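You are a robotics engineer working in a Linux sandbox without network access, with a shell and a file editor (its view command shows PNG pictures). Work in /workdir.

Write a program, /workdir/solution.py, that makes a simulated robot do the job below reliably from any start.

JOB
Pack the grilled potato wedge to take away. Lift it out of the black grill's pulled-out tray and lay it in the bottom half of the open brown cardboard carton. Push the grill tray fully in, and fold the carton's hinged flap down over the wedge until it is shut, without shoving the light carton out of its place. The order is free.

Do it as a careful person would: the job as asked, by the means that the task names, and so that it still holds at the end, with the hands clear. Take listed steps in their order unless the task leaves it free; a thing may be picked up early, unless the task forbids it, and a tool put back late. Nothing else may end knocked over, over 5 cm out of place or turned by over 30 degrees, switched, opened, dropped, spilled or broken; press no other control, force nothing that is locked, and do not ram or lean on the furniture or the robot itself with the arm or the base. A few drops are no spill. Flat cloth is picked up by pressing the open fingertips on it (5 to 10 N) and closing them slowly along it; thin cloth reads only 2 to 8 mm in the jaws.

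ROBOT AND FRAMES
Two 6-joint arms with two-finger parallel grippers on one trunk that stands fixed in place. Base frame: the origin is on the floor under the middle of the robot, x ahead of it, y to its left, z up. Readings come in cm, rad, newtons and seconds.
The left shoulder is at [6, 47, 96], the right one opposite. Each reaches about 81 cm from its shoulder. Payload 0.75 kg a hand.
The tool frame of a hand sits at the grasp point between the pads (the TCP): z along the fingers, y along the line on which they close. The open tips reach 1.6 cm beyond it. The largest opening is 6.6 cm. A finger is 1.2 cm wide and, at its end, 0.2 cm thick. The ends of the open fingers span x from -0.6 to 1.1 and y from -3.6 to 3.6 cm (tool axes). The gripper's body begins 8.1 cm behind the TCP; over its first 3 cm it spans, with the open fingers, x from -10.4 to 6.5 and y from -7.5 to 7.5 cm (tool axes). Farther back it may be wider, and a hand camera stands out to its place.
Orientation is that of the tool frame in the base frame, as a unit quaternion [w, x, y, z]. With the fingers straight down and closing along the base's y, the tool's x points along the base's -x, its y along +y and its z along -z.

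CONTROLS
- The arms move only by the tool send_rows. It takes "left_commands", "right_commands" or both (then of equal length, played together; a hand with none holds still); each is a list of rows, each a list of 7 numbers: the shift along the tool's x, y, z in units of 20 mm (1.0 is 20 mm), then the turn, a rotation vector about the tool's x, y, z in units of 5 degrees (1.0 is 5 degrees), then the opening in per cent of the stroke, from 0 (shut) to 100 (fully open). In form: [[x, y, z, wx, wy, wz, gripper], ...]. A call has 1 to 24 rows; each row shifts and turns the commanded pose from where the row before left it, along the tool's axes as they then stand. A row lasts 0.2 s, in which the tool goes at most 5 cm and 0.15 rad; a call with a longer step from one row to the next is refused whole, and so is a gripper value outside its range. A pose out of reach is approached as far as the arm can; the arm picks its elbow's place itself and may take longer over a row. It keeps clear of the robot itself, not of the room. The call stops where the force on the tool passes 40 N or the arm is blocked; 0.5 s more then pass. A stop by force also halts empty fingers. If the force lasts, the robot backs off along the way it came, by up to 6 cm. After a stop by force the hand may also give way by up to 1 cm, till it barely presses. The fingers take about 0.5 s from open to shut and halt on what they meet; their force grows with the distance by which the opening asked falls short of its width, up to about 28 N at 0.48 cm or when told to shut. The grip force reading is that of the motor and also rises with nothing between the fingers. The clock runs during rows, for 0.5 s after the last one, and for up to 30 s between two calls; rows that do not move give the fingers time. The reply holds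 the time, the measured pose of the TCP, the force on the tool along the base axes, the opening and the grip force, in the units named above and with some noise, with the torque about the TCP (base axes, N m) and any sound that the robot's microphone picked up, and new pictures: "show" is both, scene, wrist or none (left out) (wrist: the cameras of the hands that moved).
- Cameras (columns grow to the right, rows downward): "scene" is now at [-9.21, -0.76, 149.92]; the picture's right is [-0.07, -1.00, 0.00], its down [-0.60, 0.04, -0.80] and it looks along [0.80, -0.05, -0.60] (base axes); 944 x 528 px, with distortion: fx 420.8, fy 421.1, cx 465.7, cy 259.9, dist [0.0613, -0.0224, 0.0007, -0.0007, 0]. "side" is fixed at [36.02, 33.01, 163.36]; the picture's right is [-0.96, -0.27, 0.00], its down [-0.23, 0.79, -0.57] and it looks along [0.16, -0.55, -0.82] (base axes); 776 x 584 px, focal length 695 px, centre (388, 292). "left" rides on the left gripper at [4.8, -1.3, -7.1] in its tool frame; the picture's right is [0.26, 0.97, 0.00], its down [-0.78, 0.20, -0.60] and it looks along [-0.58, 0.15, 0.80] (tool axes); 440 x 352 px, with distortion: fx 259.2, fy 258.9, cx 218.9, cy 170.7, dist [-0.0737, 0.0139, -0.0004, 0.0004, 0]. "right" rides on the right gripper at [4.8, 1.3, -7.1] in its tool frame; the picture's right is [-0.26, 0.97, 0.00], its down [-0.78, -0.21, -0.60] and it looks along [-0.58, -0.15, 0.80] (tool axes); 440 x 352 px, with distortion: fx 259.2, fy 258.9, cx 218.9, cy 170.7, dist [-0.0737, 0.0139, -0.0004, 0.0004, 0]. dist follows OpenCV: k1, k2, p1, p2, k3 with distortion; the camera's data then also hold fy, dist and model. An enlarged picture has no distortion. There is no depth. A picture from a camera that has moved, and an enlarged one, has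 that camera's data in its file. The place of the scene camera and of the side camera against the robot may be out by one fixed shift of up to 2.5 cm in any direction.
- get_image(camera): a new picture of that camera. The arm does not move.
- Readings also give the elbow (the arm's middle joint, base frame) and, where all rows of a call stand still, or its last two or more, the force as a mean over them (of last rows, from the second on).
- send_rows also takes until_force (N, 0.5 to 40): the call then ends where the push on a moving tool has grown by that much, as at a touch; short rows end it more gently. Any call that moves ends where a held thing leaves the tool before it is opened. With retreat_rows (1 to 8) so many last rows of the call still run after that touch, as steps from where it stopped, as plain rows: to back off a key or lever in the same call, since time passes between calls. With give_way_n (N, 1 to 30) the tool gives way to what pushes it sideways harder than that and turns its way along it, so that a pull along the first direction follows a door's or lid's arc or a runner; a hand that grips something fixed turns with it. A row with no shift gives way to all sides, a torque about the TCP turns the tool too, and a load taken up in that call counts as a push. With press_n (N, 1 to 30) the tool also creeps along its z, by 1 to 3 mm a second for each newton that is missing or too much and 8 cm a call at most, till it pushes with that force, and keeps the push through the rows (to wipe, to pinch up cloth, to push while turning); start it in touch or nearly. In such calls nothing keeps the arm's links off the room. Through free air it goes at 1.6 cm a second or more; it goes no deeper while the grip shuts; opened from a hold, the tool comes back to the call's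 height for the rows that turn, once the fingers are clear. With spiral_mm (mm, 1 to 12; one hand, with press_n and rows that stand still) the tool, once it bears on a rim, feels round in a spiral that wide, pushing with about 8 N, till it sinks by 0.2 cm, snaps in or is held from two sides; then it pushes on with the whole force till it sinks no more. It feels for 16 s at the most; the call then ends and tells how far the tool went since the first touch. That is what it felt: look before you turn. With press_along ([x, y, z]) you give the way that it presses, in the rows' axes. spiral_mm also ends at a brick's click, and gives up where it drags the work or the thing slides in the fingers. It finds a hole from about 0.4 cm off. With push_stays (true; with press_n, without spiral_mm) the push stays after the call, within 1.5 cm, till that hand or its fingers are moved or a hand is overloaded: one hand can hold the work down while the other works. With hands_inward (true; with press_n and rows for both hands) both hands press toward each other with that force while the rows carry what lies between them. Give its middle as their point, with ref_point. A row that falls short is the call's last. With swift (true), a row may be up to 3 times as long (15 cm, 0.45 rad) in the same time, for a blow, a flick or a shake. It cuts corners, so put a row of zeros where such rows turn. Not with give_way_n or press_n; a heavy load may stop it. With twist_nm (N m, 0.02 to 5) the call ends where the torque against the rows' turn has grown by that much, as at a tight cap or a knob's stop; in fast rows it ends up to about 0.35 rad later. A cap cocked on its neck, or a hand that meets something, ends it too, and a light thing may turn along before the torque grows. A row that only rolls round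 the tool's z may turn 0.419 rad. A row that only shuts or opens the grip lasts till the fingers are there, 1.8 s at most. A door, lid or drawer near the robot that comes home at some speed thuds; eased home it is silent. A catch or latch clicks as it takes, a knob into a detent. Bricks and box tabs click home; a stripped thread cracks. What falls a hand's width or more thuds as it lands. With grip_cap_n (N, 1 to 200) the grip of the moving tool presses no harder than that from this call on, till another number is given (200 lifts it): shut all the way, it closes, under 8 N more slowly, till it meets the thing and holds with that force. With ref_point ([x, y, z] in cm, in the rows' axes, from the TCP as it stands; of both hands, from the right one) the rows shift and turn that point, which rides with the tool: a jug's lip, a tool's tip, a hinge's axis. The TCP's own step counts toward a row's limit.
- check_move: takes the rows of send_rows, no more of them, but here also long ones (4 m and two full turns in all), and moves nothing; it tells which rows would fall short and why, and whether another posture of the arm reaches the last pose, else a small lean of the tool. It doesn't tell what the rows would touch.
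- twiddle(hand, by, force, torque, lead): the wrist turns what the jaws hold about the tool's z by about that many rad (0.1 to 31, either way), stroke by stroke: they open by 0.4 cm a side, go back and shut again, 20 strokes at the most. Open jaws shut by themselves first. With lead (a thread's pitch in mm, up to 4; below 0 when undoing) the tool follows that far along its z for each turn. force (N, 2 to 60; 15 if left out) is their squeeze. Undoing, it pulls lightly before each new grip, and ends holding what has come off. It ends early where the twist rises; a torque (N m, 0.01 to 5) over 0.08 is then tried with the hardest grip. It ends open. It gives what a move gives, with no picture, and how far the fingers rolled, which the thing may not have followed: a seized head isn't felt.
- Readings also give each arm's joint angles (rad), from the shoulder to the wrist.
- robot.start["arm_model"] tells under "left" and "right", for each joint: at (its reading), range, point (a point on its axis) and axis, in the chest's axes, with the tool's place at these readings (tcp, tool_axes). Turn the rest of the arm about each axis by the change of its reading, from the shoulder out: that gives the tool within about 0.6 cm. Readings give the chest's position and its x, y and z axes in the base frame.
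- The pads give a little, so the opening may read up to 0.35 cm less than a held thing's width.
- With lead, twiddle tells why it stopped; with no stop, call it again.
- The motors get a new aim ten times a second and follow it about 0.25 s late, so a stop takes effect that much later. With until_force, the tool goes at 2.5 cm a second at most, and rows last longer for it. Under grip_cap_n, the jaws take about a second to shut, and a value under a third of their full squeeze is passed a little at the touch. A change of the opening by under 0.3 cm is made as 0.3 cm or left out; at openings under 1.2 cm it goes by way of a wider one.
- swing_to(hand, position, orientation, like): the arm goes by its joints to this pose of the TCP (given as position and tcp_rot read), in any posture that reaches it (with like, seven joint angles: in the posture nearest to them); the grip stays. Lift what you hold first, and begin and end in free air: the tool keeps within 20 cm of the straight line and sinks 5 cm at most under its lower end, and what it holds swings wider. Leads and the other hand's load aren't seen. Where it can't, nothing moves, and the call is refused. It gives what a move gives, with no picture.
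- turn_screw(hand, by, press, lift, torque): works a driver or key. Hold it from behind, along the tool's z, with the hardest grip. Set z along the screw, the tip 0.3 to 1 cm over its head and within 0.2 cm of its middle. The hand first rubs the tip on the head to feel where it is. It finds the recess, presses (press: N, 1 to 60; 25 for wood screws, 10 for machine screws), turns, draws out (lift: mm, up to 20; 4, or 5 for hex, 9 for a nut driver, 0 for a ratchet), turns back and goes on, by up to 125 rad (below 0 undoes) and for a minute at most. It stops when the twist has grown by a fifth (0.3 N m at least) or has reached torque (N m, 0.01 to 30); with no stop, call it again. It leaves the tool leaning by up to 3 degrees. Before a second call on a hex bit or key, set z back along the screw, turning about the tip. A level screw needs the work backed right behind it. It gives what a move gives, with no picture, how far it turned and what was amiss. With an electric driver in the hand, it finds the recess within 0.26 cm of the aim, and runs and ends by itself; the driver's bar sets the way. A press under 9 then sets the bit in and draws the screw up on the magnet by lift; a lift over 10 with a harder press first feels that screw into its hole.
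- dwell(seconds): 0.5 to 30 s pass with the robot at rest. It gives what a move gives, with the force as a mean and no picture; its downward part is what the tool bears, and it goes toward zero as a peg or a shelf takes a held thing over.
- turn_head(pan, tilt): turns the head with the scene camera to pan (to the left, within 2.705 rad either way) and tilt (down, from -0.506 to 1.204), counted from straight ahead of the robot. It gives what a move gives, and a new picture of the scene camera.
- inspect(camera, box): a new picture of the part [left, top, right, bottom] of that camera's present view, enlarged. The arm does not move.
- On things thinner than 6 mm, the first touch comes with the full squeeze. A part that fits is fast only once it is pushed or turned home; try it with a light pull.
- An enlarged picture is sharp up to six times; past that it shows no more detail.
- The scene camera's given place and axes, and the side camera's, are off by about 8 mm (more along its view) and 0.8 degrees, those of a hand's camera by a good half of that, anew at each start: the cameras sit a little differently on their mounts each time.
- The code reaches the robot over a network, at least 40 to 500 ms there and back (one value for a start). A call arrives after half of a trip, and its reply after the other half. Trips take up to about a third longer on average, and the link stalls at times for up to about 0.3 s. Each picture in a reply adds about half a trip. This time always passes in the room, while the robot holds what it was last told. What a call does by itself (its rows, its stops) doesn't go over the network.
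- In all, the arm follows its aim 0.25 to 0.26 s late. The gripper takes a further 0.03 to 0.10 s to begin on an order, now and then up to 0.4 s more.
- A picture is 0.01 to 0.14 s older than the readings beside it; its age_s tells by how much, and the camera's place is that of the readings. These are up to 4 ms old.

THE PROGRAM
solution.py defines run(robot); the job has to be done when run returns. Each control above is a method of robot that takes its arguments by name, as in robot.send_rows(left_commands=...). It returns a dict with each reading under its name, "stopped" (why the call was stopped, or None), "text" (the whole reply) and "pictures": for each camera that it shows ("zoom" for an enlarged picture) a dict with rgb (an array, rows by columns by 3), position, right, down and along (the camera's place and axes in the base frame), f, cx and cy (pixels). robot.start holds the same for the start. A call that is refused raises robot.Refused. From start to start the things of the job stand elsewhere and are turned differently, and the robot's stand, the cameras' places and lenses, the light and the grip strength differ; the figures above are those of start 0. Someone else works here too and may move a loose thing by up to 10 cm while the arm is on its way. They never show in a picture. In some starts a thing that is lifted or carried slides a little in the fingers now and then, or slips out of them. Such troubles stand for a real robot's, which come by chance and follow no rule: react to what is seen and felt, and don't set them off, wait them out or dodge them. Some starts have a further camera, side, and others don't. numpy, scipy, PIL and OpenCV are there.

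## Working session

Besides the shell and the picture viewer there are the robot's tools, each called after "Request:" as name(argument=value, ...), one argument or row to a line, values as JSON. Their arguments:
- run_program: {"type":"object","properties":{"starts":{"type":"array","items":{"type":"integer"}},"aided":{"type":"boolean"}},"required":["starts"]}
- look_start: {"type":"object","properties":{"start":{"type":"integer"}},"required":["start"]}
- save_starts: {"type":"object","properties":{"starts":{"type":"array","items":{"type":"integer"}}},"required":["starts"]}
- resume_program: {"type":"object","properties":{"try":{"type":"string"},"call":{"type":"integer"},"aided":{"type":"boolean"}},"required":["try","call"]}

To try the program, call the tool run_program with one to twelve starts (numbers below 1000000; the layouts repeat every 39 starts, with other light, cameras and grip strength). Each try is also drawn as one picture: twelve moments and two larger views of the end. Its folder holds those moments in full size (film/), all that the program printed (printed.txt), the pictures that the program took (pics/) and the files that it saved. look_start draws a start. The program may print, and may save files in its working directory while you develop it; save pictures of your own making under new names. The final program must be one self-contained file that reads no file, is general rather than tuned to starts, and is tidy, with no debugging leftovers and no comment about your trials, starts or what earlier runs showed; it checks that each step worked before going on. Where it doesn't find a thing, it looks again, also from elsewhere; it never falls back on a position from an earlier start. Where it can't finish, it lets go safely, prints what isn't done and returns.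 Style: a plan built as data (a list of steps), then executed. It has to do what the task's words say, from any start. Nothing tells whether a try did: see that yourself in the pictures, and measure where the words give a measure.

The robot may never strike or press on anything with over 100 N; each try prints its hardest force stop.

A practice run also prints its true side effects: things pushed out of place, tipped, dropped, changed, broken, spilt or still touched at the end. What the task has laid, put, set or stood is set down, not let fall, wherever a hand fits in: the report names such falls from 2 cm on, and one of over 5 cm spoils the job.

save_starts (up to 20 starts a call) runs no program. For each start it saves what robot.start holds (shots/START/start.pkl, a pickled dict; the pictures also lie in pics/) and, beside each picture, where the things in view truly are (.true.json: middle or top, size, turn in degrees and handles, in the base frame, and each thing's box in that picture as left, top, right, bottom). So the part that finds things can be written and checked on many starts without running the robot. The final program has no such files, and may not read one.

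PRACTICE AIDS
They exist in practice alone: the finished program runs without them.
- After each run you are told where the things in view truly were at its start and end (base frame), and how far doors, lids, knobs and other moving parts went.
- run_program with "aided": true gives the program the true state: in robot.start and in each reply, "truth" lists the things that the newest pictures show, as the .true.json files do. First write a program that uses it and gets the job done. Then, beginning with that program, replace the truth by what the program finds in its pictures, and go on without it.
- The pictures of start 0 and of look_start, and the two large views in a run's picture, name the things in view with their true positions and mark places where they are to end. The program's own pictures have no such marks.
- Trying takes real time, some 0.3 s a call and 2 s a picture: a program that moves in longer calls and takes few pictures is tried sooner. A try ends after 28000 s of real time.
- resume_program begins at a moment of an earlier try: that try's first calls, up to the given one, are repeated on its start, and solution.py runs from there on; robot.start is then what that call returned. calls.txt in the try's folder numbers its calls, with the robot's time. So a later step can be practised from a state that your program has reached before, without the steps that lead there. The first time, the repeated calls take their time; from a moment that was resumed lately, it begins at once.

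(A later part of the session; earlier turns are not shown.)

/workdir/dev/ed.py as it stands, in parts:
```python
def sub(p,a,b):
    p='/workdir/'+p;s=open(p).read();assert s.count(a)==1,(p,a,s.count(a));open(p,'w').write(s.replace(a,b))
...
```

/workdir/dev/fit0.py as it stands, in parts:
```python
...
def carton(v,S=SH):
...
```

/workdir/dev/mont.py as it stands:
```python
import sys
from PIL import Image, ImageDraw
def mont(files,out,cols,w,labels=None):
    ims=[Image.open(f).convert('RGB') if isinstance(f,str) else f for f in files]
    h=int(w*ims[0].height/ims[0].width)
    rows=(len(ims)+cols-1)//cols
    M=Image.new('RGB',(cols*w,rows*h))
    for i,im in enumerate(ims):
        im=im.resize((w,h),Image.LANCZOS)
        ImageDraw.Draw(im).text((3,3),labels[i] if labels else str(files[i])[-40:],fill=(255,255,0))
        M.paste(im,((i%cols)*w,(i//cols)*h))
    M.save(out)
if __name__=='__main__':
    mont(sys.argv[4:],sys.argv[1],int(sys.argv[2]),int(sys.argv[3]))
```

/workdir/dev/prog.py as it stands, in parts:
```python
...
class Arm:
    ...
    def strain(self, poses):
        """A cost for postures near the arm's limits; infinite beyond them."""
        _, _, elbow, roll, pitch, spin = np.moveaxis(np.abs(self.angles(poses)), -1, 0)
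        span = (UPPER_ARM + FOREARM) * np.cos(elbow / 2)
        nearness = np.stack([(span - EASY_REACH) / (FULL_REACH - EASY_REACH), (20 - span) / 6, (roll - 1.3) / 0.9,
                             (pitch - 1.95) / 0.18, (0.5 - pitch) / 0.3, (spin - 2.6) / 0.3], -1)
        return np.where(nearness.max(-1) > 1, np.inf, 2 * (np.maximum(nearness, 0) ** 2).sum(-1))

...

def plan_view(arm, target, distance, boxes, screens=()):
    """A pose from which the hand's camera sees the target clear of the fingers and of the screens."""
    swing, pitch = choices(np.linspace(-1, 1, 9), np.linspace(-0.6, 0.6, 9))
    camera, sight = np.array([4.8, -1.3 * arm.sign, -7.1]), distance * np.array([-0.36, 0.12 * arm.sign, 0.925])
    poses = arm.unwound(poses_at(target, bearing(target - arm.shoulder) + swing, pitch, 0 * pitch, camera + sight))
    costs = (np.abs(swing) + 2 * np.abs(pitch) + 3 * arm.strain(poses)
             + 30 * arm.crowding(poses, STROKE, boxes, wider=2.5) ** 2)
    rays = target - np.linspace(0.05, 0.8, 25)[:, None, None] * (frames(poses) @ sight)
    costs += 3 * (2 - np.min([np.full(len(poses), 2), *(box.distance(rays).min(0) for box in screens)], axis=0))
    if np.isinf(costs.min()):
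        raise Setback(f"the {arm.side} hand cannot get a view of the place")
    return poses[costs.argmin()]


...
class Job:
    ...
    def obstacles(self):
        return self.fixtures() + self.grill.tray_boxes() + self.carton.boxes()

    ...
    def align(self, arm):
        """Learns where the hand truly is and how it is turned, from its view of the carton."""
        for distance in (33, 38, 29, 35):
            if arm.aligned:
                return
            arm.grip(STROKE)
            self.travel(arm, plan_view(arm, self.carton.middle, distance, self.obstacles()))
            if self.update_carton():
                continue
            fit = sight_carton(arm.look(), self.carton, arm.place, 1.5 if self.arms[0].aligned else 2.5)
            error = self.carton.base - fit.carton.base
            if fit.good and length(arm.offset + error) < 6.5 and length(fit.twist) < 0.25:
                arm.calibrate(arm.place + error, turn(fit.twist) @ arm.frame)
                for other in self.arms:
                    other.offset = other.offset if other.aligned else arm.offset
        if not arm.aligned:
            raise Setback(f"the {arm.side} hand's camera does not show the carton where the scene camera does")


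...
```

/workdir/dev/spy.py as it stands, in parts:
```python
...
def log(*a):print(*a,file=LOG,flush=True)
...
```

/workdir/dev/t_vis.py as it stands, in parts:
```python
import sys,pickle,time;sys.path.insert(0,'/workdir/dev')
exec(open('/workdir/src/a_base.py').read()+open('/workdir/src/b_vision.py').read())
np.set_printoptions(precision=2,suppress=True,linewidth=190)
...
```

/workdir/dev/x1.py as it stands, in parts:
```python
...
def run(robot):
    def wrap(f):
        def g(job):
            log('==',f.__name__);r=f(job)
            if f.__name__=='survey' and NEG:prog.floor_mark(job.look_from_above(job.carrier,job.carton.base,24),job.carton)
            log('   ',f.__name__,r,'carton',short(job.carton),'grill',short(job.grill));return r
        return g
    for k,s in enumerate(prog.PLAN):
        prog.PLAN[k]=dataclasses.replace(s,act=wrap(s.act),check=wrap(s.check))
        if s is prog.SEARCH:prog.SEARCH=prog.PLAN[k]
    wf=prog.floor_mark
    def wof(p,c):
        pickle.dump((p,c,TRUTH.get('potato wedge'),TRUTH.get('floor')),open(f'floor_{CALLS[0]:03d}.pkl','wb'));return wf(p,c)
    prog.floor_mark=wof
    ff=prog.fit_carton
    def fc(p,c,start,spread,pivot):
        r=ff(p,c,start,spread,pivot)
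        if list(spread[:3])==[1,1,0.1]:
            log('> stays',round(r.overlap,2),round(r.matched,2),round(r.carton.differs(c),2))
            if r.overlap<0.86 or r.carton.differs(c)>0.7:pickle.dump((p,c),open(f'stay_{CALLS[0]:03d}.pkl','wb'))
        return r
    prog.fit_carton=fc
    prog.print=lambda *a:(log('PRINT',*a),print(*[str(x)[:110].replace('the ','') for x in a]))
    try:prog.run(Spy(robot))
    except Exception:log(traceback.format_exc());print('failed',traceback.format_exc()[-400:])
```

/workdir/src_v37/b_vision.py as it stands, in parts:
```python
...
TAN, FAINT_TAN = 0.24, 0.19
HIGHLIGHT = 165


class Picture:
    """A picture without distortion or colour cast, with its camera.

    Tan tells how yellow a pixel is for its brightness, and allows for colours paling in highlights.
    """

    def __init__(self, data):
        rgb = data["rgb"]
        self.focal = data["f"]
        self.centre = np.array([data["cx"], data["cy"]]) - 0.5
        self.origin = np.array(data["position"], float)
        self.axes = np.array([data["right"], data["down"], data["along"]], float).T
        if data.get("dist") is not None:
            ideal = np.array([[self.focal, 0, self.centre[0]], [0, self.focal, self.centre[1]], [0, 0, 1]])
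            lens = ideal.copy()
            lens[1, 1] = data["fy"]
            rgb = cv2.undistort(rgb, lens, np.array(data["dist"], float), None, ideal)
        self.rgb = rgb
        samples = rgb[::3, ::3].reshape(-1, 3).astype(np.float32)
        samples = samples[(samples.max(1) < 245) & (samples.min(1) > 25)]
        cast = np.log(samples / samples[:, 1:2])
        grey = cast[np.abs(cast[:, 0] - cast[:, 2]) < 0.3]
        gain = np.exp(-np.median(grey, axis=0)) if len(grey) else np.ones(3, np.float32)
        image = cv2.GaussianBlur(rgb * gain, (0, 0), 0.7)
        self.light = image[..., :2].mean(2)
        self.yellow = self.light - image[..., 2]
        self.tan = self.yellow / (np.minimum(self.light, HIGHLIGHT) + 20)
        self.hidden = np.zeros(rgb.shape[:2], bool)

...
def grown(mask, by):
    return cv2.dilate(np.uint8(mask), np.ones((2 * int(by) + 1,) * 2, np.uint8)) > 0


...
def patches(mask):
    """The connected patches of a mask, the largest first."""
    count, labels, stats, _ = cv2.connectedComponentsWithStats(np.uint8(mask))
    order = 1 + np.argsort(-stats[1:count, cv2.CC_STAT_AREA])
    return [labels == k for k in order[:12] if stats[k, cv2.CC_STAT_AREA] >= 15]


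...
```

View /tmp/a.png

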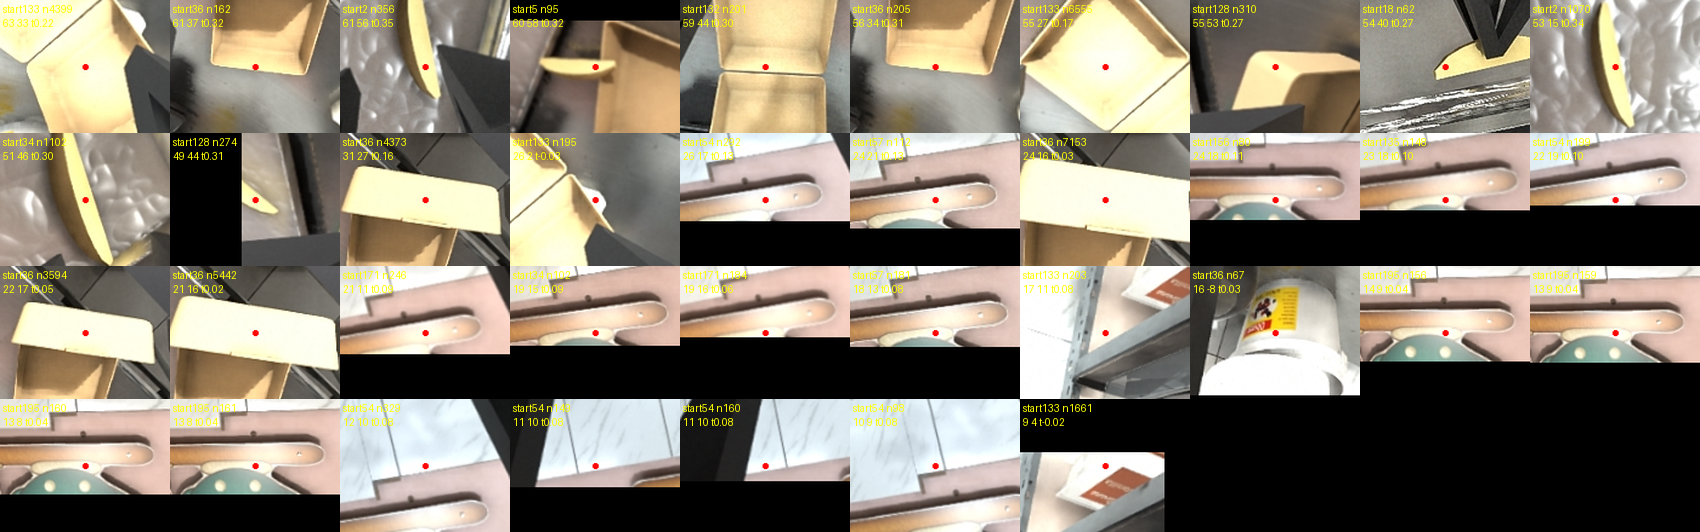

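```bash
cd /workdir; python3 - <<'EOF'
import sys;sys.path.insert(0,'dev')
from ed import sub
sub('src/b_vision.py','''HIGHLIGHT = 165
''','''HIGHLIGHT, BURNT_OUT, CARD_YELLOW = 165, 250, 60
''')
sub('src/b_vision.py','''    Tan tells how yellow a pixel is for its brightness, and allows for colours paling in highlights.
''','''    Tan tells how yellow a pixel is for its brightness, and allows for colours paling in highlights.
    A burnt-out patch has lost its colour; it counts as card-coloured if its rim is yellower than white is.
''')
sub('src/b_vision.py','''        self.tan = self.yellow / (np''','''        white = max(255 * (gain[:2].mean() - gain[2]), 0)
        for patch in patches(rgb[..., :2].min(2) > BURNT_OUT):
            if np.percentile(self.yellow[grown(patch, 1) & ~patch], 25) > white + 12:
                self.yellow[patch] = np.maximum(self.yellow[patch], CARD_YELLOW)
        self.tan = self.yellow / (np''')
EOF
python3 dev/build.py; python3 dev/t_36.py
```

```text
CartonFit(carton=Carton(base=array([32.8907518 , -3.41265087, 81.22714757]), yaw=np.float64(0.5466886403157902), flap=np.float64(1.9175727450779632)), twist=array([2.81365840e-06, 7.11051462e-06, 2.09452383e-09]), matched=np.float64(1.0), overlap=np.float64(0.9896038047323323))
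018 1.0 0.965393595730487 [-0.01430483  0.02425543 -0.11999872] [-0.72899937 -2.31222898  1.65243298]
[0.22500487 0.32432431 0.32432431 0.34341237] [207.11881188 197.81930693 168.4950495 ]
022 1.0 0.9632924220245468 [-0.01664234  0.0242425  -0.1180897 ] [-0.78539278 -2.26856665  1.72790455]
[0.21220495 0.32432431 0.32432431 0.34466904] [207.95859873 199.52547771 171.38535032]
027 0.8978102189781022 0.9236865652562956 [-0.01557177  0.02679471 -0.11832247] [-0.70341415 -2.34006287  1.70857369]
[0.11580662 0.32432431 0.32432431 0.34062657] [125.35959765 117.58340319 100.70746018]
033 1.0 0.9695610687022901 [-0.0165654   0.02492944 -0.11754106] [-0.71573931 -2.27563835  1.74372506]
[0.22657121 0.32432431 0.32432431 0.34100065] [203.00338983 193.77966102 160.69152542]
```

View /tmp/a.png

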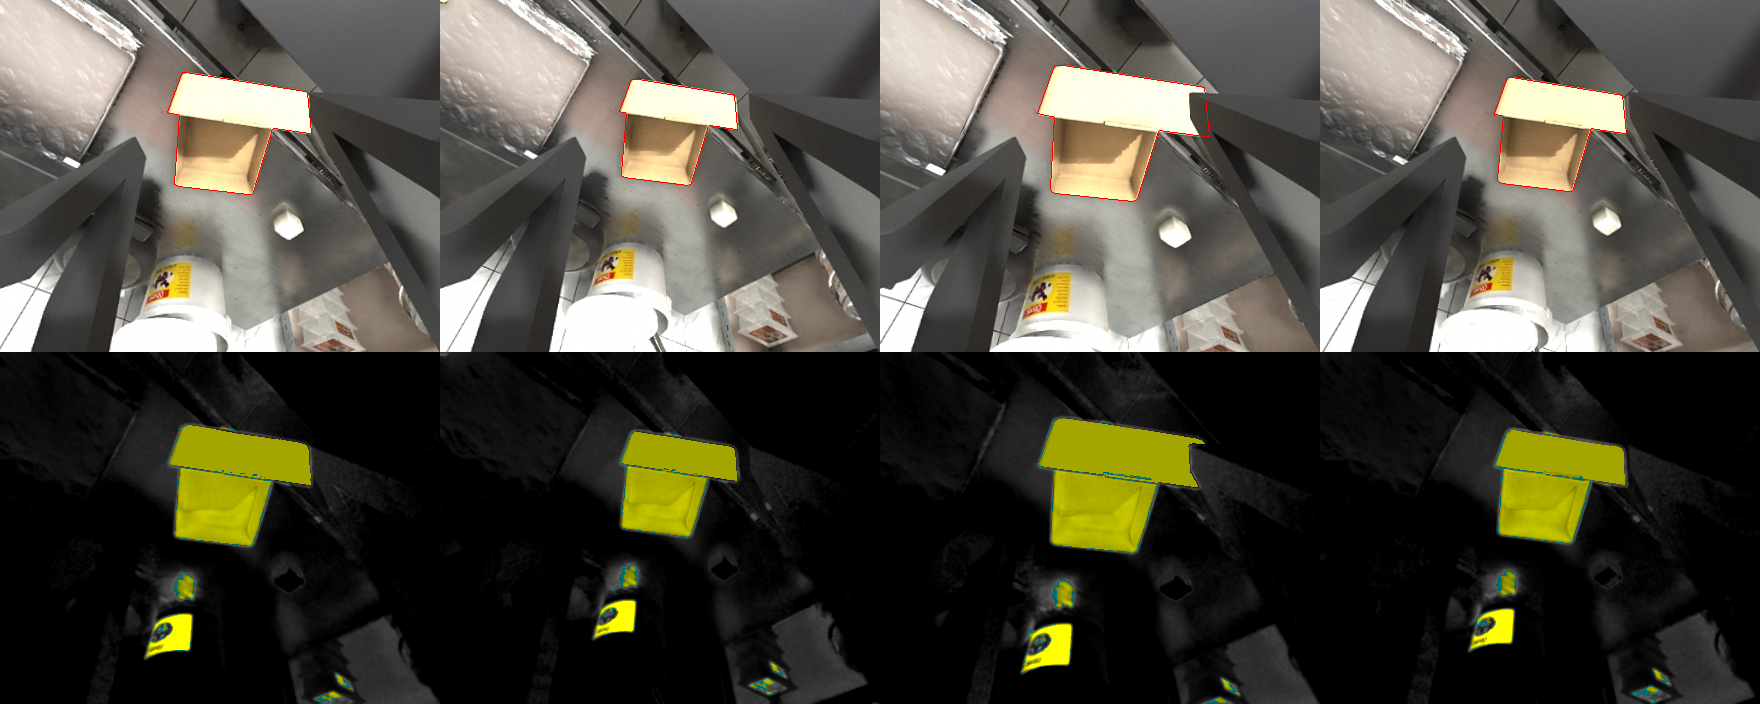

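```bash
cd /workdir; cat runs/061_start34/printed.txt; ls runs/061_start34/film runs/061_start34/pics | grep -v json | tr '\n' ' '; tail -1 runs/061_start34/calls.txt
```

```text
Done: the wedge is in the carton, the tray is in and the flap is shut.
runs/061_start34/film: 00_0s.png 01_15s.png 02_33s.png 03_44s.png 04_62s.png 05_82s.png 06_100s.png 07_120s.png 08_138s.png 09_148s.png 10_185s.png 11_203s.png  runs/061_start34/pics: 000_left.png 000_right.png 000_scene.png 000_side.png 003_right.png 007_left.png 008_scene.png 009_zoom.png 010_scene.png 011_zoom.png 018_zoom.png 019_right.png 020_zoom.png 022_right.png 023_zoom.png 024_zoom.png 029_right.png 035_right.png 039_right.png 058_zoom.png 062_zoom.png 078_zoom.png 079_scene.png 080_zoom.png 085_right.png 121_scene.png 122_zoom.png 123_zoom.png 124_scene.png 125_zoom.png 130_zoom.png 131_left.png 132_zoom.png 140_zoom.png 162_zoom.png 163_scene.png 164_zoom.png 140 203.3 s inspect
```

View /workdir/runs/061_start34/film.png

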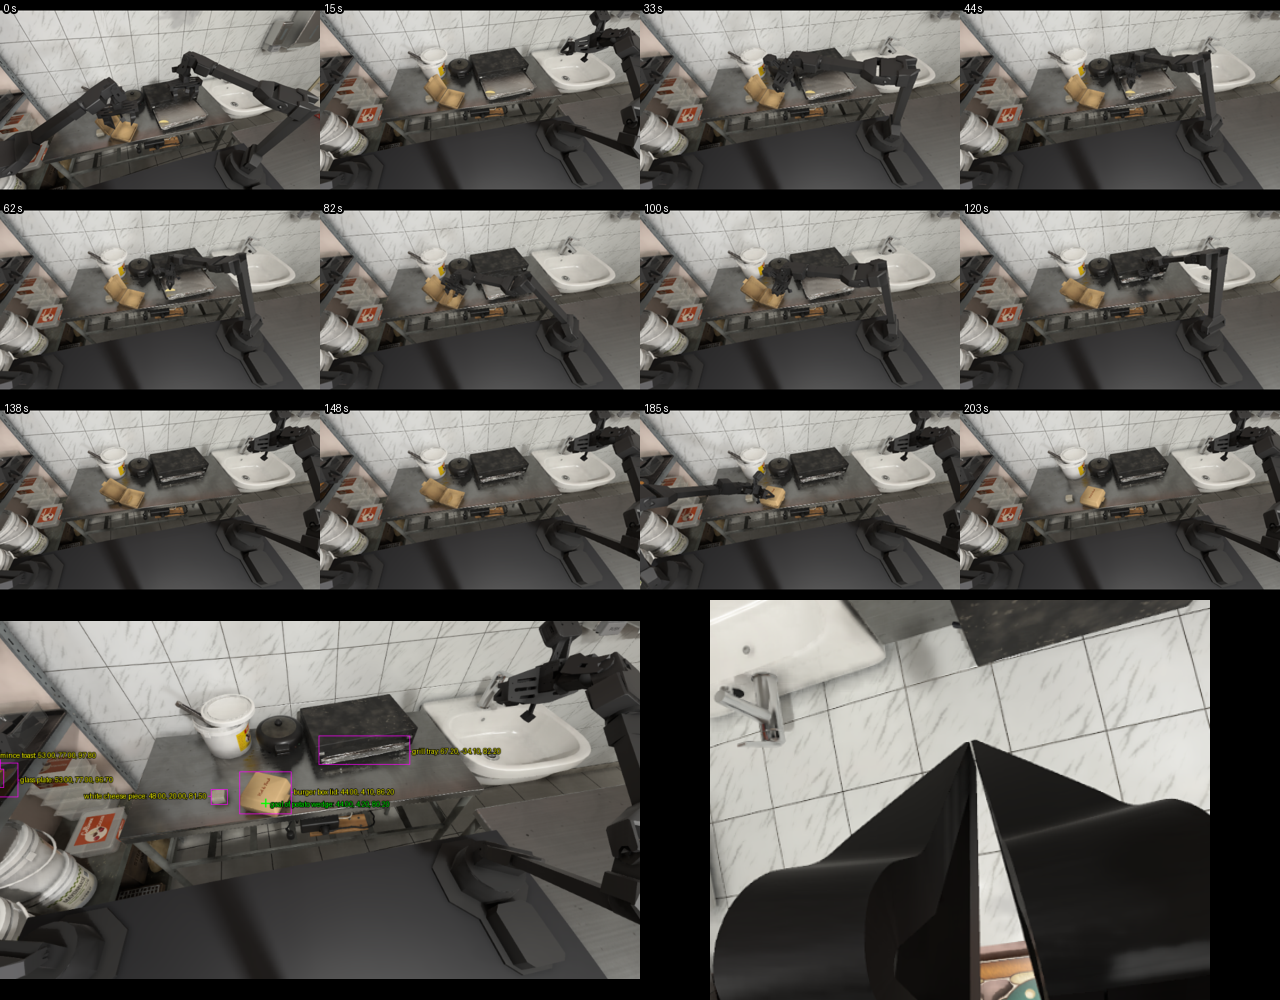

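```bash
cd /workdir; python3 dev/mont.py /tmp/a.png 3 560 runs/061_start34/pics/{058_zoom,062_zoom,078_zoom,080_zoom,085_right}.png runs/061_start34/film/05_82s.png; sed -n 48,78p runs/061_start34/calls.txt | tr '\n' ';'
```

```text
48 62.4 s send_rows;49 62.5 s inspect;50 66.4 s send_rows;51 70.6 s send_rows;52 70.8 s inspect;53 72.6 s send_rows;54 73.5 s send_rows;55 74.3 s send_rows;56 75.1 s send_rows;57 75.9 s send_rows;58 76.8 s send_rows;59 78.4 s send_rows;60 79.7 s send_rows;61 80.5 s send_rows;62 81.7 s send_rows;63 83.0 s send_rows;64 84.2 s send_rows;65 85.0 s send_rows;66 85.2 s inspect;67 86.5 s turn_head;68 86.8 s inspect;69 90.8 s send_rows;70 92.8 s send_rows;71 94.0 s send_rows;72 94.9 s send_rows;73 100.0 s send_rows;74 102.7 s send_rows;75 105.1 s send_rows;76 106.1 s send_rows;77 107.3 s send_rows;78 108.6 s send_rows;
```

View /tmp/a.png

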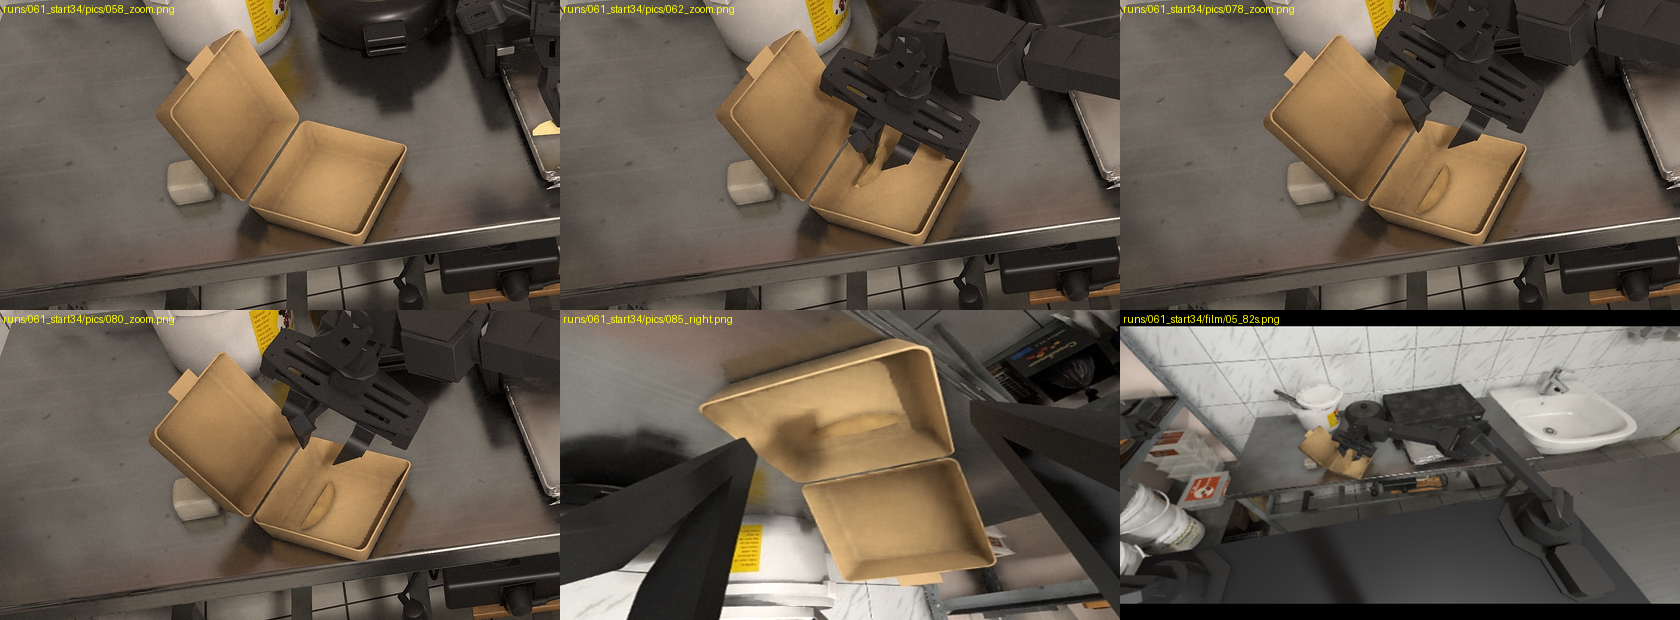

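```bash
cd /workdir; python3 - <<'EOF'
import sys;sys.path.insert(0,'dev')
from ed import sub
sub('src/d_plan.py','''def plan_view(arm, target, distance, boxes, screens=()):
    """A pose from which the hand's camera sees the target clear of the fingers and of the screens."""
''','''def plan_view(arm, target, distance, boxes, screens=(), aside=0.0):
    """A pose from which the hand's camera sees the target clear of the fingers and of the screens.

    Aside is the angle by which the view should be swung round the target, away from the arm's own direction.
    """
''')
sub('src/d_plan.py','''    costs = (np.abs(swing) + 2 * np.abs(pitch) + 3 * arm.strain(poses)''','''    costs = (np.abs(swing - aside) + 2 * np.abs(pitch) + 3 * arm.strain(poses)''')
sub('src/e_job.py','''        for distance in (33, 38, 29, 35):
''','''        for distance, aside in ((33, 0), (38, 0), (35, 0.75), (35, -0.75)):
''')
sub('src/e_job.py','''plan_view(arm, self.carton.middle, distance, self.obstacles()))''','''plan_view(arm, self.carton.middle, distance, self.obstacles(), aside=aside))''')
EOF
cat dev/spy.py | head -80; cp dev/x1.py dev/x9.py; python3 - <<'EOF'
s=open('/workdir/dev/x9.py').read()
s=s.replace("    prog.print=lambda","""    sc=prog.sight_carton;N=[0];SKIP=2+int(robot.start['right_position'][0]*100)%2
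    def sight(p,c,t,s):
        r=sc(p,c,t,s);N[0]+=1
        log('> sight',N[0],SKIP,round(r.matched,2),round(r.overlap,2),(c.base-r.carton.base).round(2),r.twist.round(3))
        return r if N[0]>SKIP else dataclasses.replace(r,matched=0.0)
    prog.sight_carton=sight
    prog.print=lambda""")
open('/workdir/dev/x9.py','w').write(s)
EOF
python3 dev/build.py x9.py; awk 'length>120' dev/prog.py
```

```text
"""dev harness: wraps robot and prog functions to log to log.txt / log.pkl"""
import sys,pickle,time,traceback,functools,dataclasses
sys.path.insert(0,'/workdir/dev')
import numpy as np, prog
np.set_printoptions(precision=2,suppress=True,linewidth=220)
LOG=open('log.txt','w');TRUTH={};CALLS=[0]
def log(*a):print(*a,file=LOG,flush=True)
class Spy:
    def __init__(s,robot):
        s._r=robot;s.start=robot.start;s.Refused=robot.Refused;s.last={};s.note('start',robot.start,{})
    def note(s,name,r,kw):
        extra=[l for l in r['text'].split('\n') if not l.startswith(('left_','right_','chest','head','clock','right joints','left joints')) and l.strip()] if name=='send_rows' else []
        for t in r.get('truth',[]) or []:TRUTH['floor' if 'top' in t else t['name']]=t
        st=[]
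        for n,k in(('potato wedge','centre'),('floor','top'),('floor','yaw'),('burger box lid','now'),('grill tray','now')):
            if n in TRUTH and s.last.get((n,k))!=TRUTH[n][k]:s.last[n,k]=TRUTH[n][k];st.append(f'{n[-5:]}.{k}={TRUTH[n][k]}')
        h='left' if 'left_commands' in kw else 'right'
        if name=='send_rows':log(f'  #{CALLS[0]} {r["clock"]} {h[0]} n{len(kw[h+"_commands"])}',np.array(r[h+'_position']),'F',np.array(r[h+'_ft_force']).round(),'w',r[h+'_width'],r[h+'_grip_force'],r['stopped'] or '',extra or '',*st)
        else:log(f'  #{CALLS[0]} {name}',*st)
    def __getattr__(s,name):
        f=getattr(s._r,name)
        def g(**kw):
            r=f(**kw);CALLS[0]+=1;s.note(name,r,kw);return r
        return g
def short(v):
    if dataclasses.is_dataclass(v):return type(v).__name__+'('+', '.join(short(getattr(v,f.name)) for f in dataclasses.fields(v))+')'
    if isinstance(v,(tuple,list)):return '('+', '.join(short(x) for x in v)+')'
    if isinstance(v,(float,np.floating)):return f'{v:.2f}' if abs(v)>.2 else f'{v:.3f}'
    return str(v)
def trace(owner,*names):
    for name in names:
        def mk(f,name):
            @functools.wraps(f)
            def g(*a,**k):
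                t=time.process_time()
                try:r=f(*a,**k)
                except Exception as e:log('!',name,repr(e));raise
                log('>',name,short(r),f'[{time.process_time()-t:.1f}s]');return r
            return g
        if hasattr(owner,name):setattr(owner,name,mk(getattr(owner,name),name))
trace(prog,'finger_offset','search_carton','sight_carton','locate_grill','tray_travel','plan_grasp','plan_view','approach','plan_catch','plan_sweep','plan_slide','plan_push')
trace(prog,'floor_mark');trace(prog.Job,'carton_stays','wedge_in','seen_again');trace(prog,'plan_rake');trace(prog.Arm,'feel')
_pf=prog.plan_folding
def pf(arm,c,b,f):
    r=_pf(arm,c,b,f);log('> plan_folding',arm.side,f,round(r[0],2),r[1][0],r[1][-1]);return r
prog.plan_folding=pf
_pc=prog.plan_carry
def pc(arm,end,*a):
    r=_pc(arm,end,*a);log('> plan_carry',len(r),r[0],r[len(r)//2],r[-1],'end',end,'offset',arm.offset);return r
prog.plan_carry=pc

_cal=prog.Arm.calibrate
def cal(a,p,f):
    _cal(a,p,f);log('> calibrate',a.side,np.degrees(a.bias),a.offset)
prog.Arm.calibrate=cal
```

Request:
run_program(
  starts=[36,34,1,5,9,20],
  aided=true,
)

```text
start 36: the program ran to its end; ended at 236 s after 169 calls; force stops 0; side effects: none; picture: runs/062_start36/film.png
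truly, at the start (base frame, cm): potato wedge middle [36.6, -39.1, 82.7], turned -94.0 degrees; burger box top [33.9, -1.2, 80.2], turned 122.0 degrees; grill tray middle [40.2, -35.2, 82.2], slid to 17.0 (shut 0.0, open 19.0); burger box lid middle [24.4, -7.2, 89.0], turned to 110.2 degrees (shut 0.0, open 165.0); glass plate middle [43.0, 77.0, 96.7], turned -90.0 degrees; baking tray middle [53.5, 77.5, 96.2], turned 0.0 degrees; white cheese piece middle [38.0, 20.0, 81.5], turned -90.0 degrees; tongs middle [62.2, 77.9, 97.5], turned -20.0 degrees; food box middle [62.8, 78.5, 98.9], turned 0.0 degrees; olive tongs middle [66.6, 20.4, 90.7], turned -85.0 degrees; olive tongs arm middle [64.7, 18.5, 88.8], turned to -0.0 degrees (shut 0.0, open 7.0); pail handle middle [32.4, 76.5, 75.2], turned to -0.0 degrees (shut 0.0, open 234.0); pail lid middle [30.0, 83.0, 81.7], turned 80.0 degrees; pail lid middle [65.8, 13.4, 95.9], turned -90.0 degrees; olives pail middle [66.0, 16.8, 87.5], turned -28.0 degrees
truly, at the end (base frame, cm): potato wedge middle [33.8, -3.1, 81.1], turned -101.0 degrees; grill tray middle [57.2, -34.1, 82.2], slid to 0.0 (shut 0.0, open 19.0); burger box lid middle [34.1, -1.0, 86.2], turned to -0.0 degrees (shut 0.0, open 165.0); mince toast middle [43.0, 77.0, 97.8], turned -20.0 degrees; glass plate middle [43.0, 77.0, 96.7], turned -90.0 degrees; white cheese piece middle [38.0, 20.0, 81.5], turned -90.0 degrees; baking tray middle [53.5, 77.5, 96.2], turned 0.0 degrees; party grill middle [61.5, -34.0, 84.6], turned -86.0 degrees; grill switch middle [66.9, -54.7, 84.5], turned to -26.0 degrees (shut -26.0, open 26.0)
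truly, parts that move: grill tray slides from 0 (shut) to 190 (open) mm: 170 at the start, -0 to 170.8 on the way, 0 at the end; burger box lid turns from 0 (shut) to 165 (open) degrees: 110.2 at the start, -0 to 110.2 on the way, -0 at the end; olive tongs arm turns from 0 (shut) to 7 (open) degrees: -0 at the start, -0 to -0 on the way, -0 at the end; pail handle turns from 0 (shut) to 234 (open) degrees: -0 at the start, -0 to -0 on the way, -0 at the end; grill switch turns from -26 (shut) to 26 (open) degrees: -26 at the start, -26 to -26 on the way, -26 at the end; waffle iron lid turns from 0 (shut) to 84 (open) degrees: -0 at the start, -0 to -0 on the way, -0 at the end
lift wedge out: right arm was stopped: stopped in row 8 (right hand): held thing left tool; th
lay wedge in carton: right arm was stopped: stopped in row 17 (right hand): held thing left th
Done: wedge is in carton, tray is in and flap is shut.

start 34: the program ran to its end; ended at 214 s after 146 calls; force stops 0; side effects: none; picture: runs/062_start34/film.png
truly, at the start (base frame, cm): potato wedge middle [45.3, -21.4, 82.7], turned -103.0 degrees; burger box top [44.1, 4.7, 80.2], turned -29.0 degrees; grill tray middle [50.2, -35.2, 82.2], slid to 17.0 (shut 0.0, open 19.0); burger box lid middle [49.6, 14.5, 89.0], turned to 110.3 degrees (shut 0.0, open 165.0); burger box middle [44.1, 4.7, 81.8], turned -29.0 degrees; white cheese piece middle [48.0, 20.0, 81.5], turned -90.0 degrees
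truly, at the end (base frame, cm): potato wedge middle [43.8, 4.7, 81.1], turned 151.0 degrees; burger box top [43.4, 3.0, 80.2], turned -27.0 degrees; grill tray middle [67.2, -34.1, 82.2], slid to 0.0 (shut 0.0, open 19.0); burger box lid middle [43.4, 2.9, 86.2], turned to -0.0 degrees (shut 0.0, open 165.0); mince toast middle [53.0, 77.0, 97.8], turned -20.0 degrees; glass plate middle [53.0, 77.0, 96.7], turned -90.0 degrees; pizza pan middle [21.0, 79.5, 96.3], turned -50.0 degrees; white cheese piece middle [48.0, 20.0, 81.5], turned -90.0 degrees
truly, parts that move: grill tray slides from 0 (shut) to 190 (open) mm: 170 at the start, -0 to 170.3 on the way, 0 at the end; burger box lid turns from 0 (shut) to 165 (open) degrees: 110.3 at the start, -0 to 152.5 on the way, -0 at the end; waffle iron lid turns from 0 (shut) to 84 (open) degrees: -0 at the start, -0 to -0 on the way, -0 at the end; olive tongs arm turns from 0 (shut) to 7 (open) degrees: -0 at the start, -0 to -0 on the way, -0 at the end
Done: wedge is in carton, tray is in and flap is shut.

start 1: the program ran to its end; ended at 207 s after 141 calls; force stops 0; side effects: none; picture: runs/062_start1/film.png
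truly, at the start (base frame, cm): potato wedge middle [48.8, -32.1, 82.7], turned 112.0 degrees; burger box top [44.3, -1.5, 80.2], turned 87.0 degrees; grill tray middle [45.2, -35.2, 82.2], slid to 17.0 (shut 0.0, open 19.0); burger box lid middle [33.0, -0.9, 89.0], turned to 110.2 degrees (shut 0.0, open 165.0); mince toast middle [48.0, 77.0, 97.8], turned -20.0 degrees; glass plate middle [48.0, 77.0, 96.7], turned -90.0 degrees; baking tray middle [58.5, 77.5, 96.2], turned 0.0 degrees; party grill middle [66.5, -34.0, 84.6], turned -86.0 degrees; white cheese piece middle [43.0, 20.0, 81.5], turned -90.0 degrees; tongs middle [67.2, 77.9, 97.5], turned -20.0 degrees; food box middle [67.8, 78.5, 98.9], turned 0.0 degrees; burger box middle [44.3, -1.5, 81.8], turned 87.0 degrees
truly, at the end (base frame, cm): potato wedge middle [45.8, -1.8, 81.1], turned 105.0 degrees; burger box top [44.0, -1.6, 80.2], turned 87.0 degrees; grill tray middle [62.2, -34.1, 82.2], slid to 0.0 (shut 0.0, open 19.0); burger box lid middle [44.0, -1.6, 86.2], turned to -0.0 degrees (shut 0.0, open 165.0); mince toast middle [48.0, 77.0, 97.8], turned -20.0 degrees; glass plate middle [48.0, 77.0, 96.7], turned -90.0 degrees; white cheese piece middle [43.0, 20.0, 81.5], turned -90.0 degrees
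truly, parts that move: grill tray slides from 0 (shut) to 190 (open) mm: 170 at the start, -0 to 170 on the way, 0 at the end; burger box lid turns from 0 (shut) to 165 (open) degrees: 110.2 at the start, -0 to 111.6 on the way, -0 at the end; waffle iron lid turns from 0 (shut) to 84 (open) degrees: -0 at the start, -0 to -0 on the way, -0 at the end; olive tongs arm turns from 0 (shut) to 7 (open) degrees: -0 at the start, -0 to -0 on the way, -0 at the end
Done: wedge is in carton, tray is in and flap is shut.

start 5: the program ran to its end; ended at 234 s after 180 calls; force stops 0; side effects: none; picture: runs/062_start5/film.png
truly, at the start (base frame, cm): potato wedge middle [43.3, -39.1, 82.7], turned 0.0 degrees; burger box top [33.9, -6.5, 80.2], turned 24.0 degrees; grill tray middle [40.2, -35.2, 82.2], slid to 17.0 (shut 0.0, open 19.0); burger box lid middle [29.3, 3.8, 89.0], turned to 110.2 degrees (shut 0.0, open 165.0); mince toast middle [43.0, 77.0, 97.8], turned -20.0 degrees; glass plate middle [43.0, 77.0, 96.7], turned -90.0 degrees; baking tray middle [53.5, 77.5, 96.2], turned 0.0 degrees; party grill middle [61.5, -34.0, 84.6], turned -86.0 degrees; tongs middle [62.1, 77.9, 97.5], turned -20.0 degrees; white cheese piece middle [38.0, 20.0, 81.5], turned -90.0 degrees; food box middle [62.8, 78.5, 98.9], turned 0.0 degrees; burger box middle [33.9, -6.5, 81.8], turned 24.0 degrees; olive tongs middle [66.6, 20.4, 90.7], turned -85.0 degrees; tongs arm middle [64.1, 79.6, 97.4], turned to -0.0 degrees (shut 0.0, open 15.0)
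truly, at the end (base frame, cm): potato wedge middle [35.4, -8.3, 81.1], turned 14.0 degrees; burger box top [34.1, -6.2, 80.2], turned 24.0 degrees; grill tray middle [57.2, -34.0, 82.2], slid to 0.0 (shut 0.0, open 19.0); burger box lid middle [34.1, -6.2, 86.2], turned to -0.0 degrees (shut 0.0, open 165.0); white cheese piece middle [38.0, 20.0, 81.5], turned -90.0 degrees; baking tray middle [53.5, 77.5, 96.2], turned 0.0 degrees
truly, parts that move: grill tray slides from 0 (shut) to 190 (open) mm: 170 at the start, -0 to 170 on the way, 0 at the end; burger box lid turns from 0 (shut) to 165 (open) degrees: 110.2 at the start, -0 to 111.5 on the way, -0 at the end; tongs arm turns from 0 (shut) to 15 (open) degrees: -0 at the start, -0 to -0 on the way, -0 at the end; waffle iron lid turns from 0 (shut) to 84 (open) degrees: -0 at the start, -0 to -0 on the way, -0 at the end; olive tongs arm turns from 0 (shut) to 7 (open) degrees: -0 at the start, -0 to -0 on the way, -0 at the end
lift wedge out: right arm was stopped: stopped in row 10 (right hand): held thing left tool; t
Done: wedge is in carton, tray is in and flap is shut.

start 9: the program ran to its end; ended at 300 s after 182 calls; force stops 0; side effects: potato wedge was dropped, not set down; potato wedge was let fall 7 cm into its place; picture: runs/062_start9/film.png
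truly, at the start (base frame, cm): potato wedge middle [43.3, -26.5, 82.7], turned 167.0 degrees; burger box top [35.4, 6.9, 80.2], turned 145.0 degrees; grill tray middle [35.2, -35.2, 82.2], slid to 17.0 (shut 0.0, open 19.0); burger box lid middle [29.0, -2.4, 89.0], turned to 110.2 degrees (shut 0.0, open 165.0); burger box middle [35.4, 6.9, 81.8], turned 145.0 degrees; party grill middle [56.5, -34.0, 84.6], turned -86.0 degrees; white cheese piece middle [33.0, 20.0, 81.5], turned -90.0 degrees; pail lid middle [60.8, 13.4, 95.9], turned -90.0 degrees; waffle iron lid middle [58.2, -3.5, 86.5], turned to -0.0 degrees (shut 0.0, open 84.0); olive tongs arm middle [59.7, 18.5, 88.8], turned to -0.0 degrees (shut 0.0, open 7.0); olive tongs middle [61.6, 20.4, 90.7], turned -85.0 degrees; waffle iron middle [57.8, -3.5, 83.0], turned -90.0 degrees; olives pail middle [61.0, 16.8, 87.5], turned -28.0 degrees
truly, at the end (base frame, cm): potato wedge middle [34.4, 8.9, 81.1], turned -152.0 degrees; burger box top [35.6, 7.1, 80.2], turned 146.0 degrees; grill tray middle [52.2, -34.1, 82.2], slid to 0.0 (shut 0.0, open 19.0); burger box lid middle [35.6, 7.1, 86.2], turned to -0.0 degrees (shut 0.0, open 165.0); baking tray middle [48.5, 77.5, 96.2], turned 0.0 degrees; white cheese piece middle [33.0, 20.0, 81.5], turned -90.0 degrees; party grill middle [56.5, -34.0, 84.6], turned -86.0 degrees; olive tongs middle [61.6, 20.4, 90.7], turned -85.0 degrees; tongs middle [57.2, 77.9, 97.5], turned -20.0 degrees
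truly, parts that move: grill tray slides from 0 (shut) to 190 (open) mm: 170 at the start, -0 to 190 on the way, 0 at the end; burger box lid turns from 0 (shut) to 165 (open) degrees: 110.2 at the start, -0 to 110.6 on the way, -0 at the end; waffle iron lid turns from 0 (shut) to 84 (open) degrees: -0 at the start, -0 to -0 on the way, -0 at the end; olive tongs arm turns from 0 (shut) to 7 (open) degrees: -0 at the start, -0 to -0 on the way, -0 at the end
lay wedge in carton: right arm was stopped: stopped in row 22 (right hand): held thing left th
Done: wedge is in carton, tray is in and flap is shut.

start 20: the program ran to its end; ended at 193 s after 148 calls; force stops 0; side effects: none; picture: runs/062_start20/film.png
truly, at the start (base frame, cm): potato wedge middle [38.8, -21.5, 82.7], turned -18.0 degrees; burger box top [34.1, -2.7, 80.2], turned 37.0 degrees; grill tray middle [35.2, -35.2, 82.2], slid to 17.0 (shut 0.0, open 19.0); burger box lid middle [27.3, 6.3, 89.0], turned to 110.2 degrees (shut 0.0, open 165.0); burger box middle [34.1, -2.7, 81.8], turned 37.0 degrees; white cheese piece middle [33.0, 20.0, 81.5], turned -90.0 degrees; pail lid middle [60.8, 13.4, 95.9], turned -90.0 degrees; waffle iron lid middle [58.2, -3.5, 86.5], turned to -0.0 degrees (shut 0.0, open 84.0); waffle iron middle [57.8, -3.5, 83.0], turned -90.0 degrees; olive tongs arm middle [59.7, 18.5, 88.8], turned to -0.0 degrees (shut 0.0, open 7.0); olives pail middle [61.0, 16.8, 87.5], turned -28.0 degrees; olive tongs middle [61.6, 20.4, 90.7], turned -85.0 degrees; party grill middle [56.5, -34.0, 84.6], turned -86.0 degrees
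truly, at the end (base frame, cm): potato wedge middle [34.7, -3.2, 81.1], turned 30.0 degrees; burger box top [34.1, -2.3, 80.2], turned 37.0 degrees; grill tray middle [52.2, -34.1, 82.2], slid to 0.0 (shut 0.0, open 19.0); burger box lid middle [34.1, -2.3, 86.2], turned to -0.0 degrees (shut 0.0, open 165.0); mince toast middle [38.0, 77.0, 97.8], turned -20.0 degrees; glass plate middle [38.0, 77.0, 96.7], turned -90.0 degrees; baking tray middle [48.5, 77.5, 96.2], turned 0.0 degrees; party grill middle [56.5, -34.0, 84.6], turned -86.0 degrees; white cheese piece middle [33.0, 20.0, 81.5], turned -90.0 degrees; olive tongs middle [61.6, 20.4, 90.7], turned -85.0 degrees; tongs middle [57.2, 77.9, 97.5], turned -20.0 degrees; food box middle [57.8, 78.5, 98.9], turned 0.0 degrees; olive tongs arm middle [59.7, 18.5, 88.8], turned to -0.0 degrees (shut 0.0, open 7.0); pail lid middle [60.8, 13.4, 95.9], turned -90.0 degrees
truly, parts that move: grill tray slides from 0 (shut) to 190 (open) mm: 170 at the start, -0 to 170 on the way, 0 at the end; burger box lid turns from 0 (shut) to 165 (open) degrees: 110.2 at the start, -0 to 111 on the way, -0 at the end; waffle iron lid turns from 0 (shut) to 84 (open) degrees: -0 at the start, -0 to -0 on the way, -0 at the end; olive tongs arm turns from 0 (shut) to 7 (open) degrees: -0 at the start, -0 to -0 on the way, -0 at the end; grill switch turns from -26 (shut) to 26 (open) degrees: -26 at the start, -26 to -26 on the way, -26 at the end
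Done: wedge is in carton, tray is in and flap is shut.
```

```bash
cd /workdir; grep -n -A45 '== lay_wedge' runs/062_start9/log.txt | cut -c1-260 | head -60; grep -n 'plan_grasp\|calibrate\|sight ' runs/062_start9/log.txt | cut -c1-250 | tail -8
```

```text
168:== lay_wedge
169-  #101 inspect
170-> stays 0.96 0.8 0.02
171-> carton_stays True [0.3s]
172-> plan_carry 24 [ 39.21 -24.8   85.69  -0.24   0.49   0.1 ] [34.14 -8.9  98.18 -0.44  0.24  0.37] [35.31  9.76 86.01  0.    0.25  0.21] end [35.31  9.76 81.56  0.    0.25  0.21] offset [-0.63  2.2  -0.87]
173-  #102 162.1 r n3 [ 39.72 -27.18  86.47] F [  0.  -2. -11.] w 1.36 5.9   wedge.centre=[40.3, -26.3, 85.3]
174-  #103 168.0 r n22 [35.69  7.25 86.95] F [ -8. -17.  -3.] w 0.02 0.0 stopped in row 22 (right hand): the held thing left the tool; the commanded pose is now the measured one ['stopped in row 22 (right hand): the held thing left the tool; the commanded pose
175-PRINT lay the wedge in the carton: the right arm was stopped: stopped in row 22 (right hand): the held thing left the tool; the commanded pose is now the measured one
176-  #104 170.1 r n6 [35.17  6.51 95.48] F [-3. -2. -9.] w 0.02 0.0  
177-== make_room
178-  #105 inspect
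179-> stays 0.98 0.69 0.06
180-> carton_stays True [0.2s]
181-  #106 172.0 r n1 [35.19  6.5  95.61] F [-0. -2. -8.] w 0.02 0.0  
182-  #107 inspect
183-  #108 inspect
184-> wedge_in None [0.0s]
185-> wedge_in None [0.0s]
186-> wedge_in None [0.0s]
187-  #109 inspect
188-> stays 0.98 0.72 0.01
189-> carton_stays True [0.2s]
190-> plan_view [30.62  4.43 93.35  1.07  0.07  0.13] [0.0s]
191-  #110 177.5 r n11 [31.01  2.01 94.35] F [11. 25.  2.] w 0.02 0.0  
192-  #111 179.2 r n2 [30.98  1.9  94.43] F [10. 19. -1.] w 6.6 0.0  
193-  #112 180.3 r n1 [30.98  1.88 94.44] F [ 8. 18. -1.] w 6.6 0.0  
194-> floor_mark 0.073 [0.0s]
195-    make_room None carton Carton([34.92  8.97 79.  ], 0.97, 1.92) grill Grill([ 43.56 -32.4   79.02], 0.076, 18.60)
196-== has_room
197-    has_room True carton Carton([34.92  8.97 79.  ], 0.97, 1.92) grill Grill([ 43.56 -32.4   79.02], 0.076, 18.60)
198-== push_tray
199-> plan_push ([ 19.82 -40.22  81.85   0.08  -0.15  -0.01], [ 38.05 -38.84  81.93   0.08   0.3    0.02]) [0.2s]
200-  #113 186.0 r n2 [30.96  1.79 94.49] F [ 9. 18.  0.] w 0.0 23.7  
201-  #114 187.9 r n4 [ 30.49   1.   102.23] F [ -1.  -1. -10.] w 0.0 23.5  
202-  #115 191.2 r n12 [ 25.3  -21.3  102.38] F [ 9. 11.  3.] w 0.0 23.1  
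203-  #116 194.4 r n11 [ 19.88 -42.47 102.03] F [10.  4.  4.] w 0.0 23.9  
204-  #117 196.7 r n7 [ 20.4  -41.94  88.88] F [ 1. -0.  7.] w 0.0 23.7  
205-  #118 197.8 r n1 [ 20.13 -42.29  88.64] F [12.  5. -2.] w 0.0 23.4  
206-  #119 199.1 r n2 [ 20.15 -42.14  86.77] F [ 2. -1.  8.] w 0.0 23.9  
207-  #120 200.6 r n3 [ 20.21 -42.29  84.88] F [1. 2. 8.] w 0.0 23.8  
208-  #121 202.1 r n3 [ 20.18 -42.28  82.83] F [ 4. -0.  7.] w 0.0 23.6  
209-  #122 207.6 r n23 [ 38.21 -40.94  82.78] F [-13.  -3.   4.] w 0.0 23.4    tray.now=2.86
210-  #123 208.8 r n1 [ 38.3  -40.92  82.78] F [-12.  -1.   4.] w 0.0 23.4    tray.now=2.76
211-  #124 209.9 r n1 [ 38.43 -40.9   82.74] F [-13.  -4.   3.] w 0.0 24.0    tray.now=2.63
212-  #125 210.9 r n1 [ 38.58 -40.86  82.7 ] F [-14.  -2.   3.] w 0.0 23.8    tray.now=2.49
213-  #126 212.0 r n1 [ 38.87 -40.83  82.76] F [-14.  -3.   0.] w 0.0 23.7    tray.now=2.2
52:> sight 3 3 0.83 0.99 [-0.63  2.64 -0.77] [-0.   -0.02 -0.07]
62:> sight 4 3 0.87 0.98 [-0.4   2.57 -0.52] [ 0.02 -0.01 -0.06]
63:> calibrate right [ 0.04  0.1   0.07 -0.55 -1.1   3.61] [-0.63  2.2  -0.45]
77:> plan_grasp (Move([ 40.44 -23.73  82.78   2.9    0.63   0.06], [-0.55  0.13  0.83], 0.27, 5.87), Hold(-0.60, -0.21, 1.30)) [0.1s]
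127:> plan_grasp (Move([ 39.83 -24.22  82.78   2.91   0.63   0.06], [-0.55  0.13  0.83], 0.000, 2.53), Hold(-0.60, -0.21, 0.000)) [0.1s]
128:> plan_grasp (Move([ 39.83 -24.22  82.78   2.91   0.63   0.06], [-0.55  0.13  0.83], 0.000, 2.53), Hold(-0.60, -0.21, 0.000)) [0.1s]
131:> plan_grasp (Move([ 39.83 -24.22  82.78   2.91   0.63   0.06], [-0.55  0.13  0.83], 0.000, 2.53), Hold(-0.60, -0.21, 0.000)) [0.1s]
134:> plan_grasp (Move([ 39.89 -24.27  83.12  -0.24   0.49   0.1 ], [-0.42  0.1   0.9 ], 0.000, 4.84), Hold(0.45, 0.21, -0.70)) [0.1s]
```

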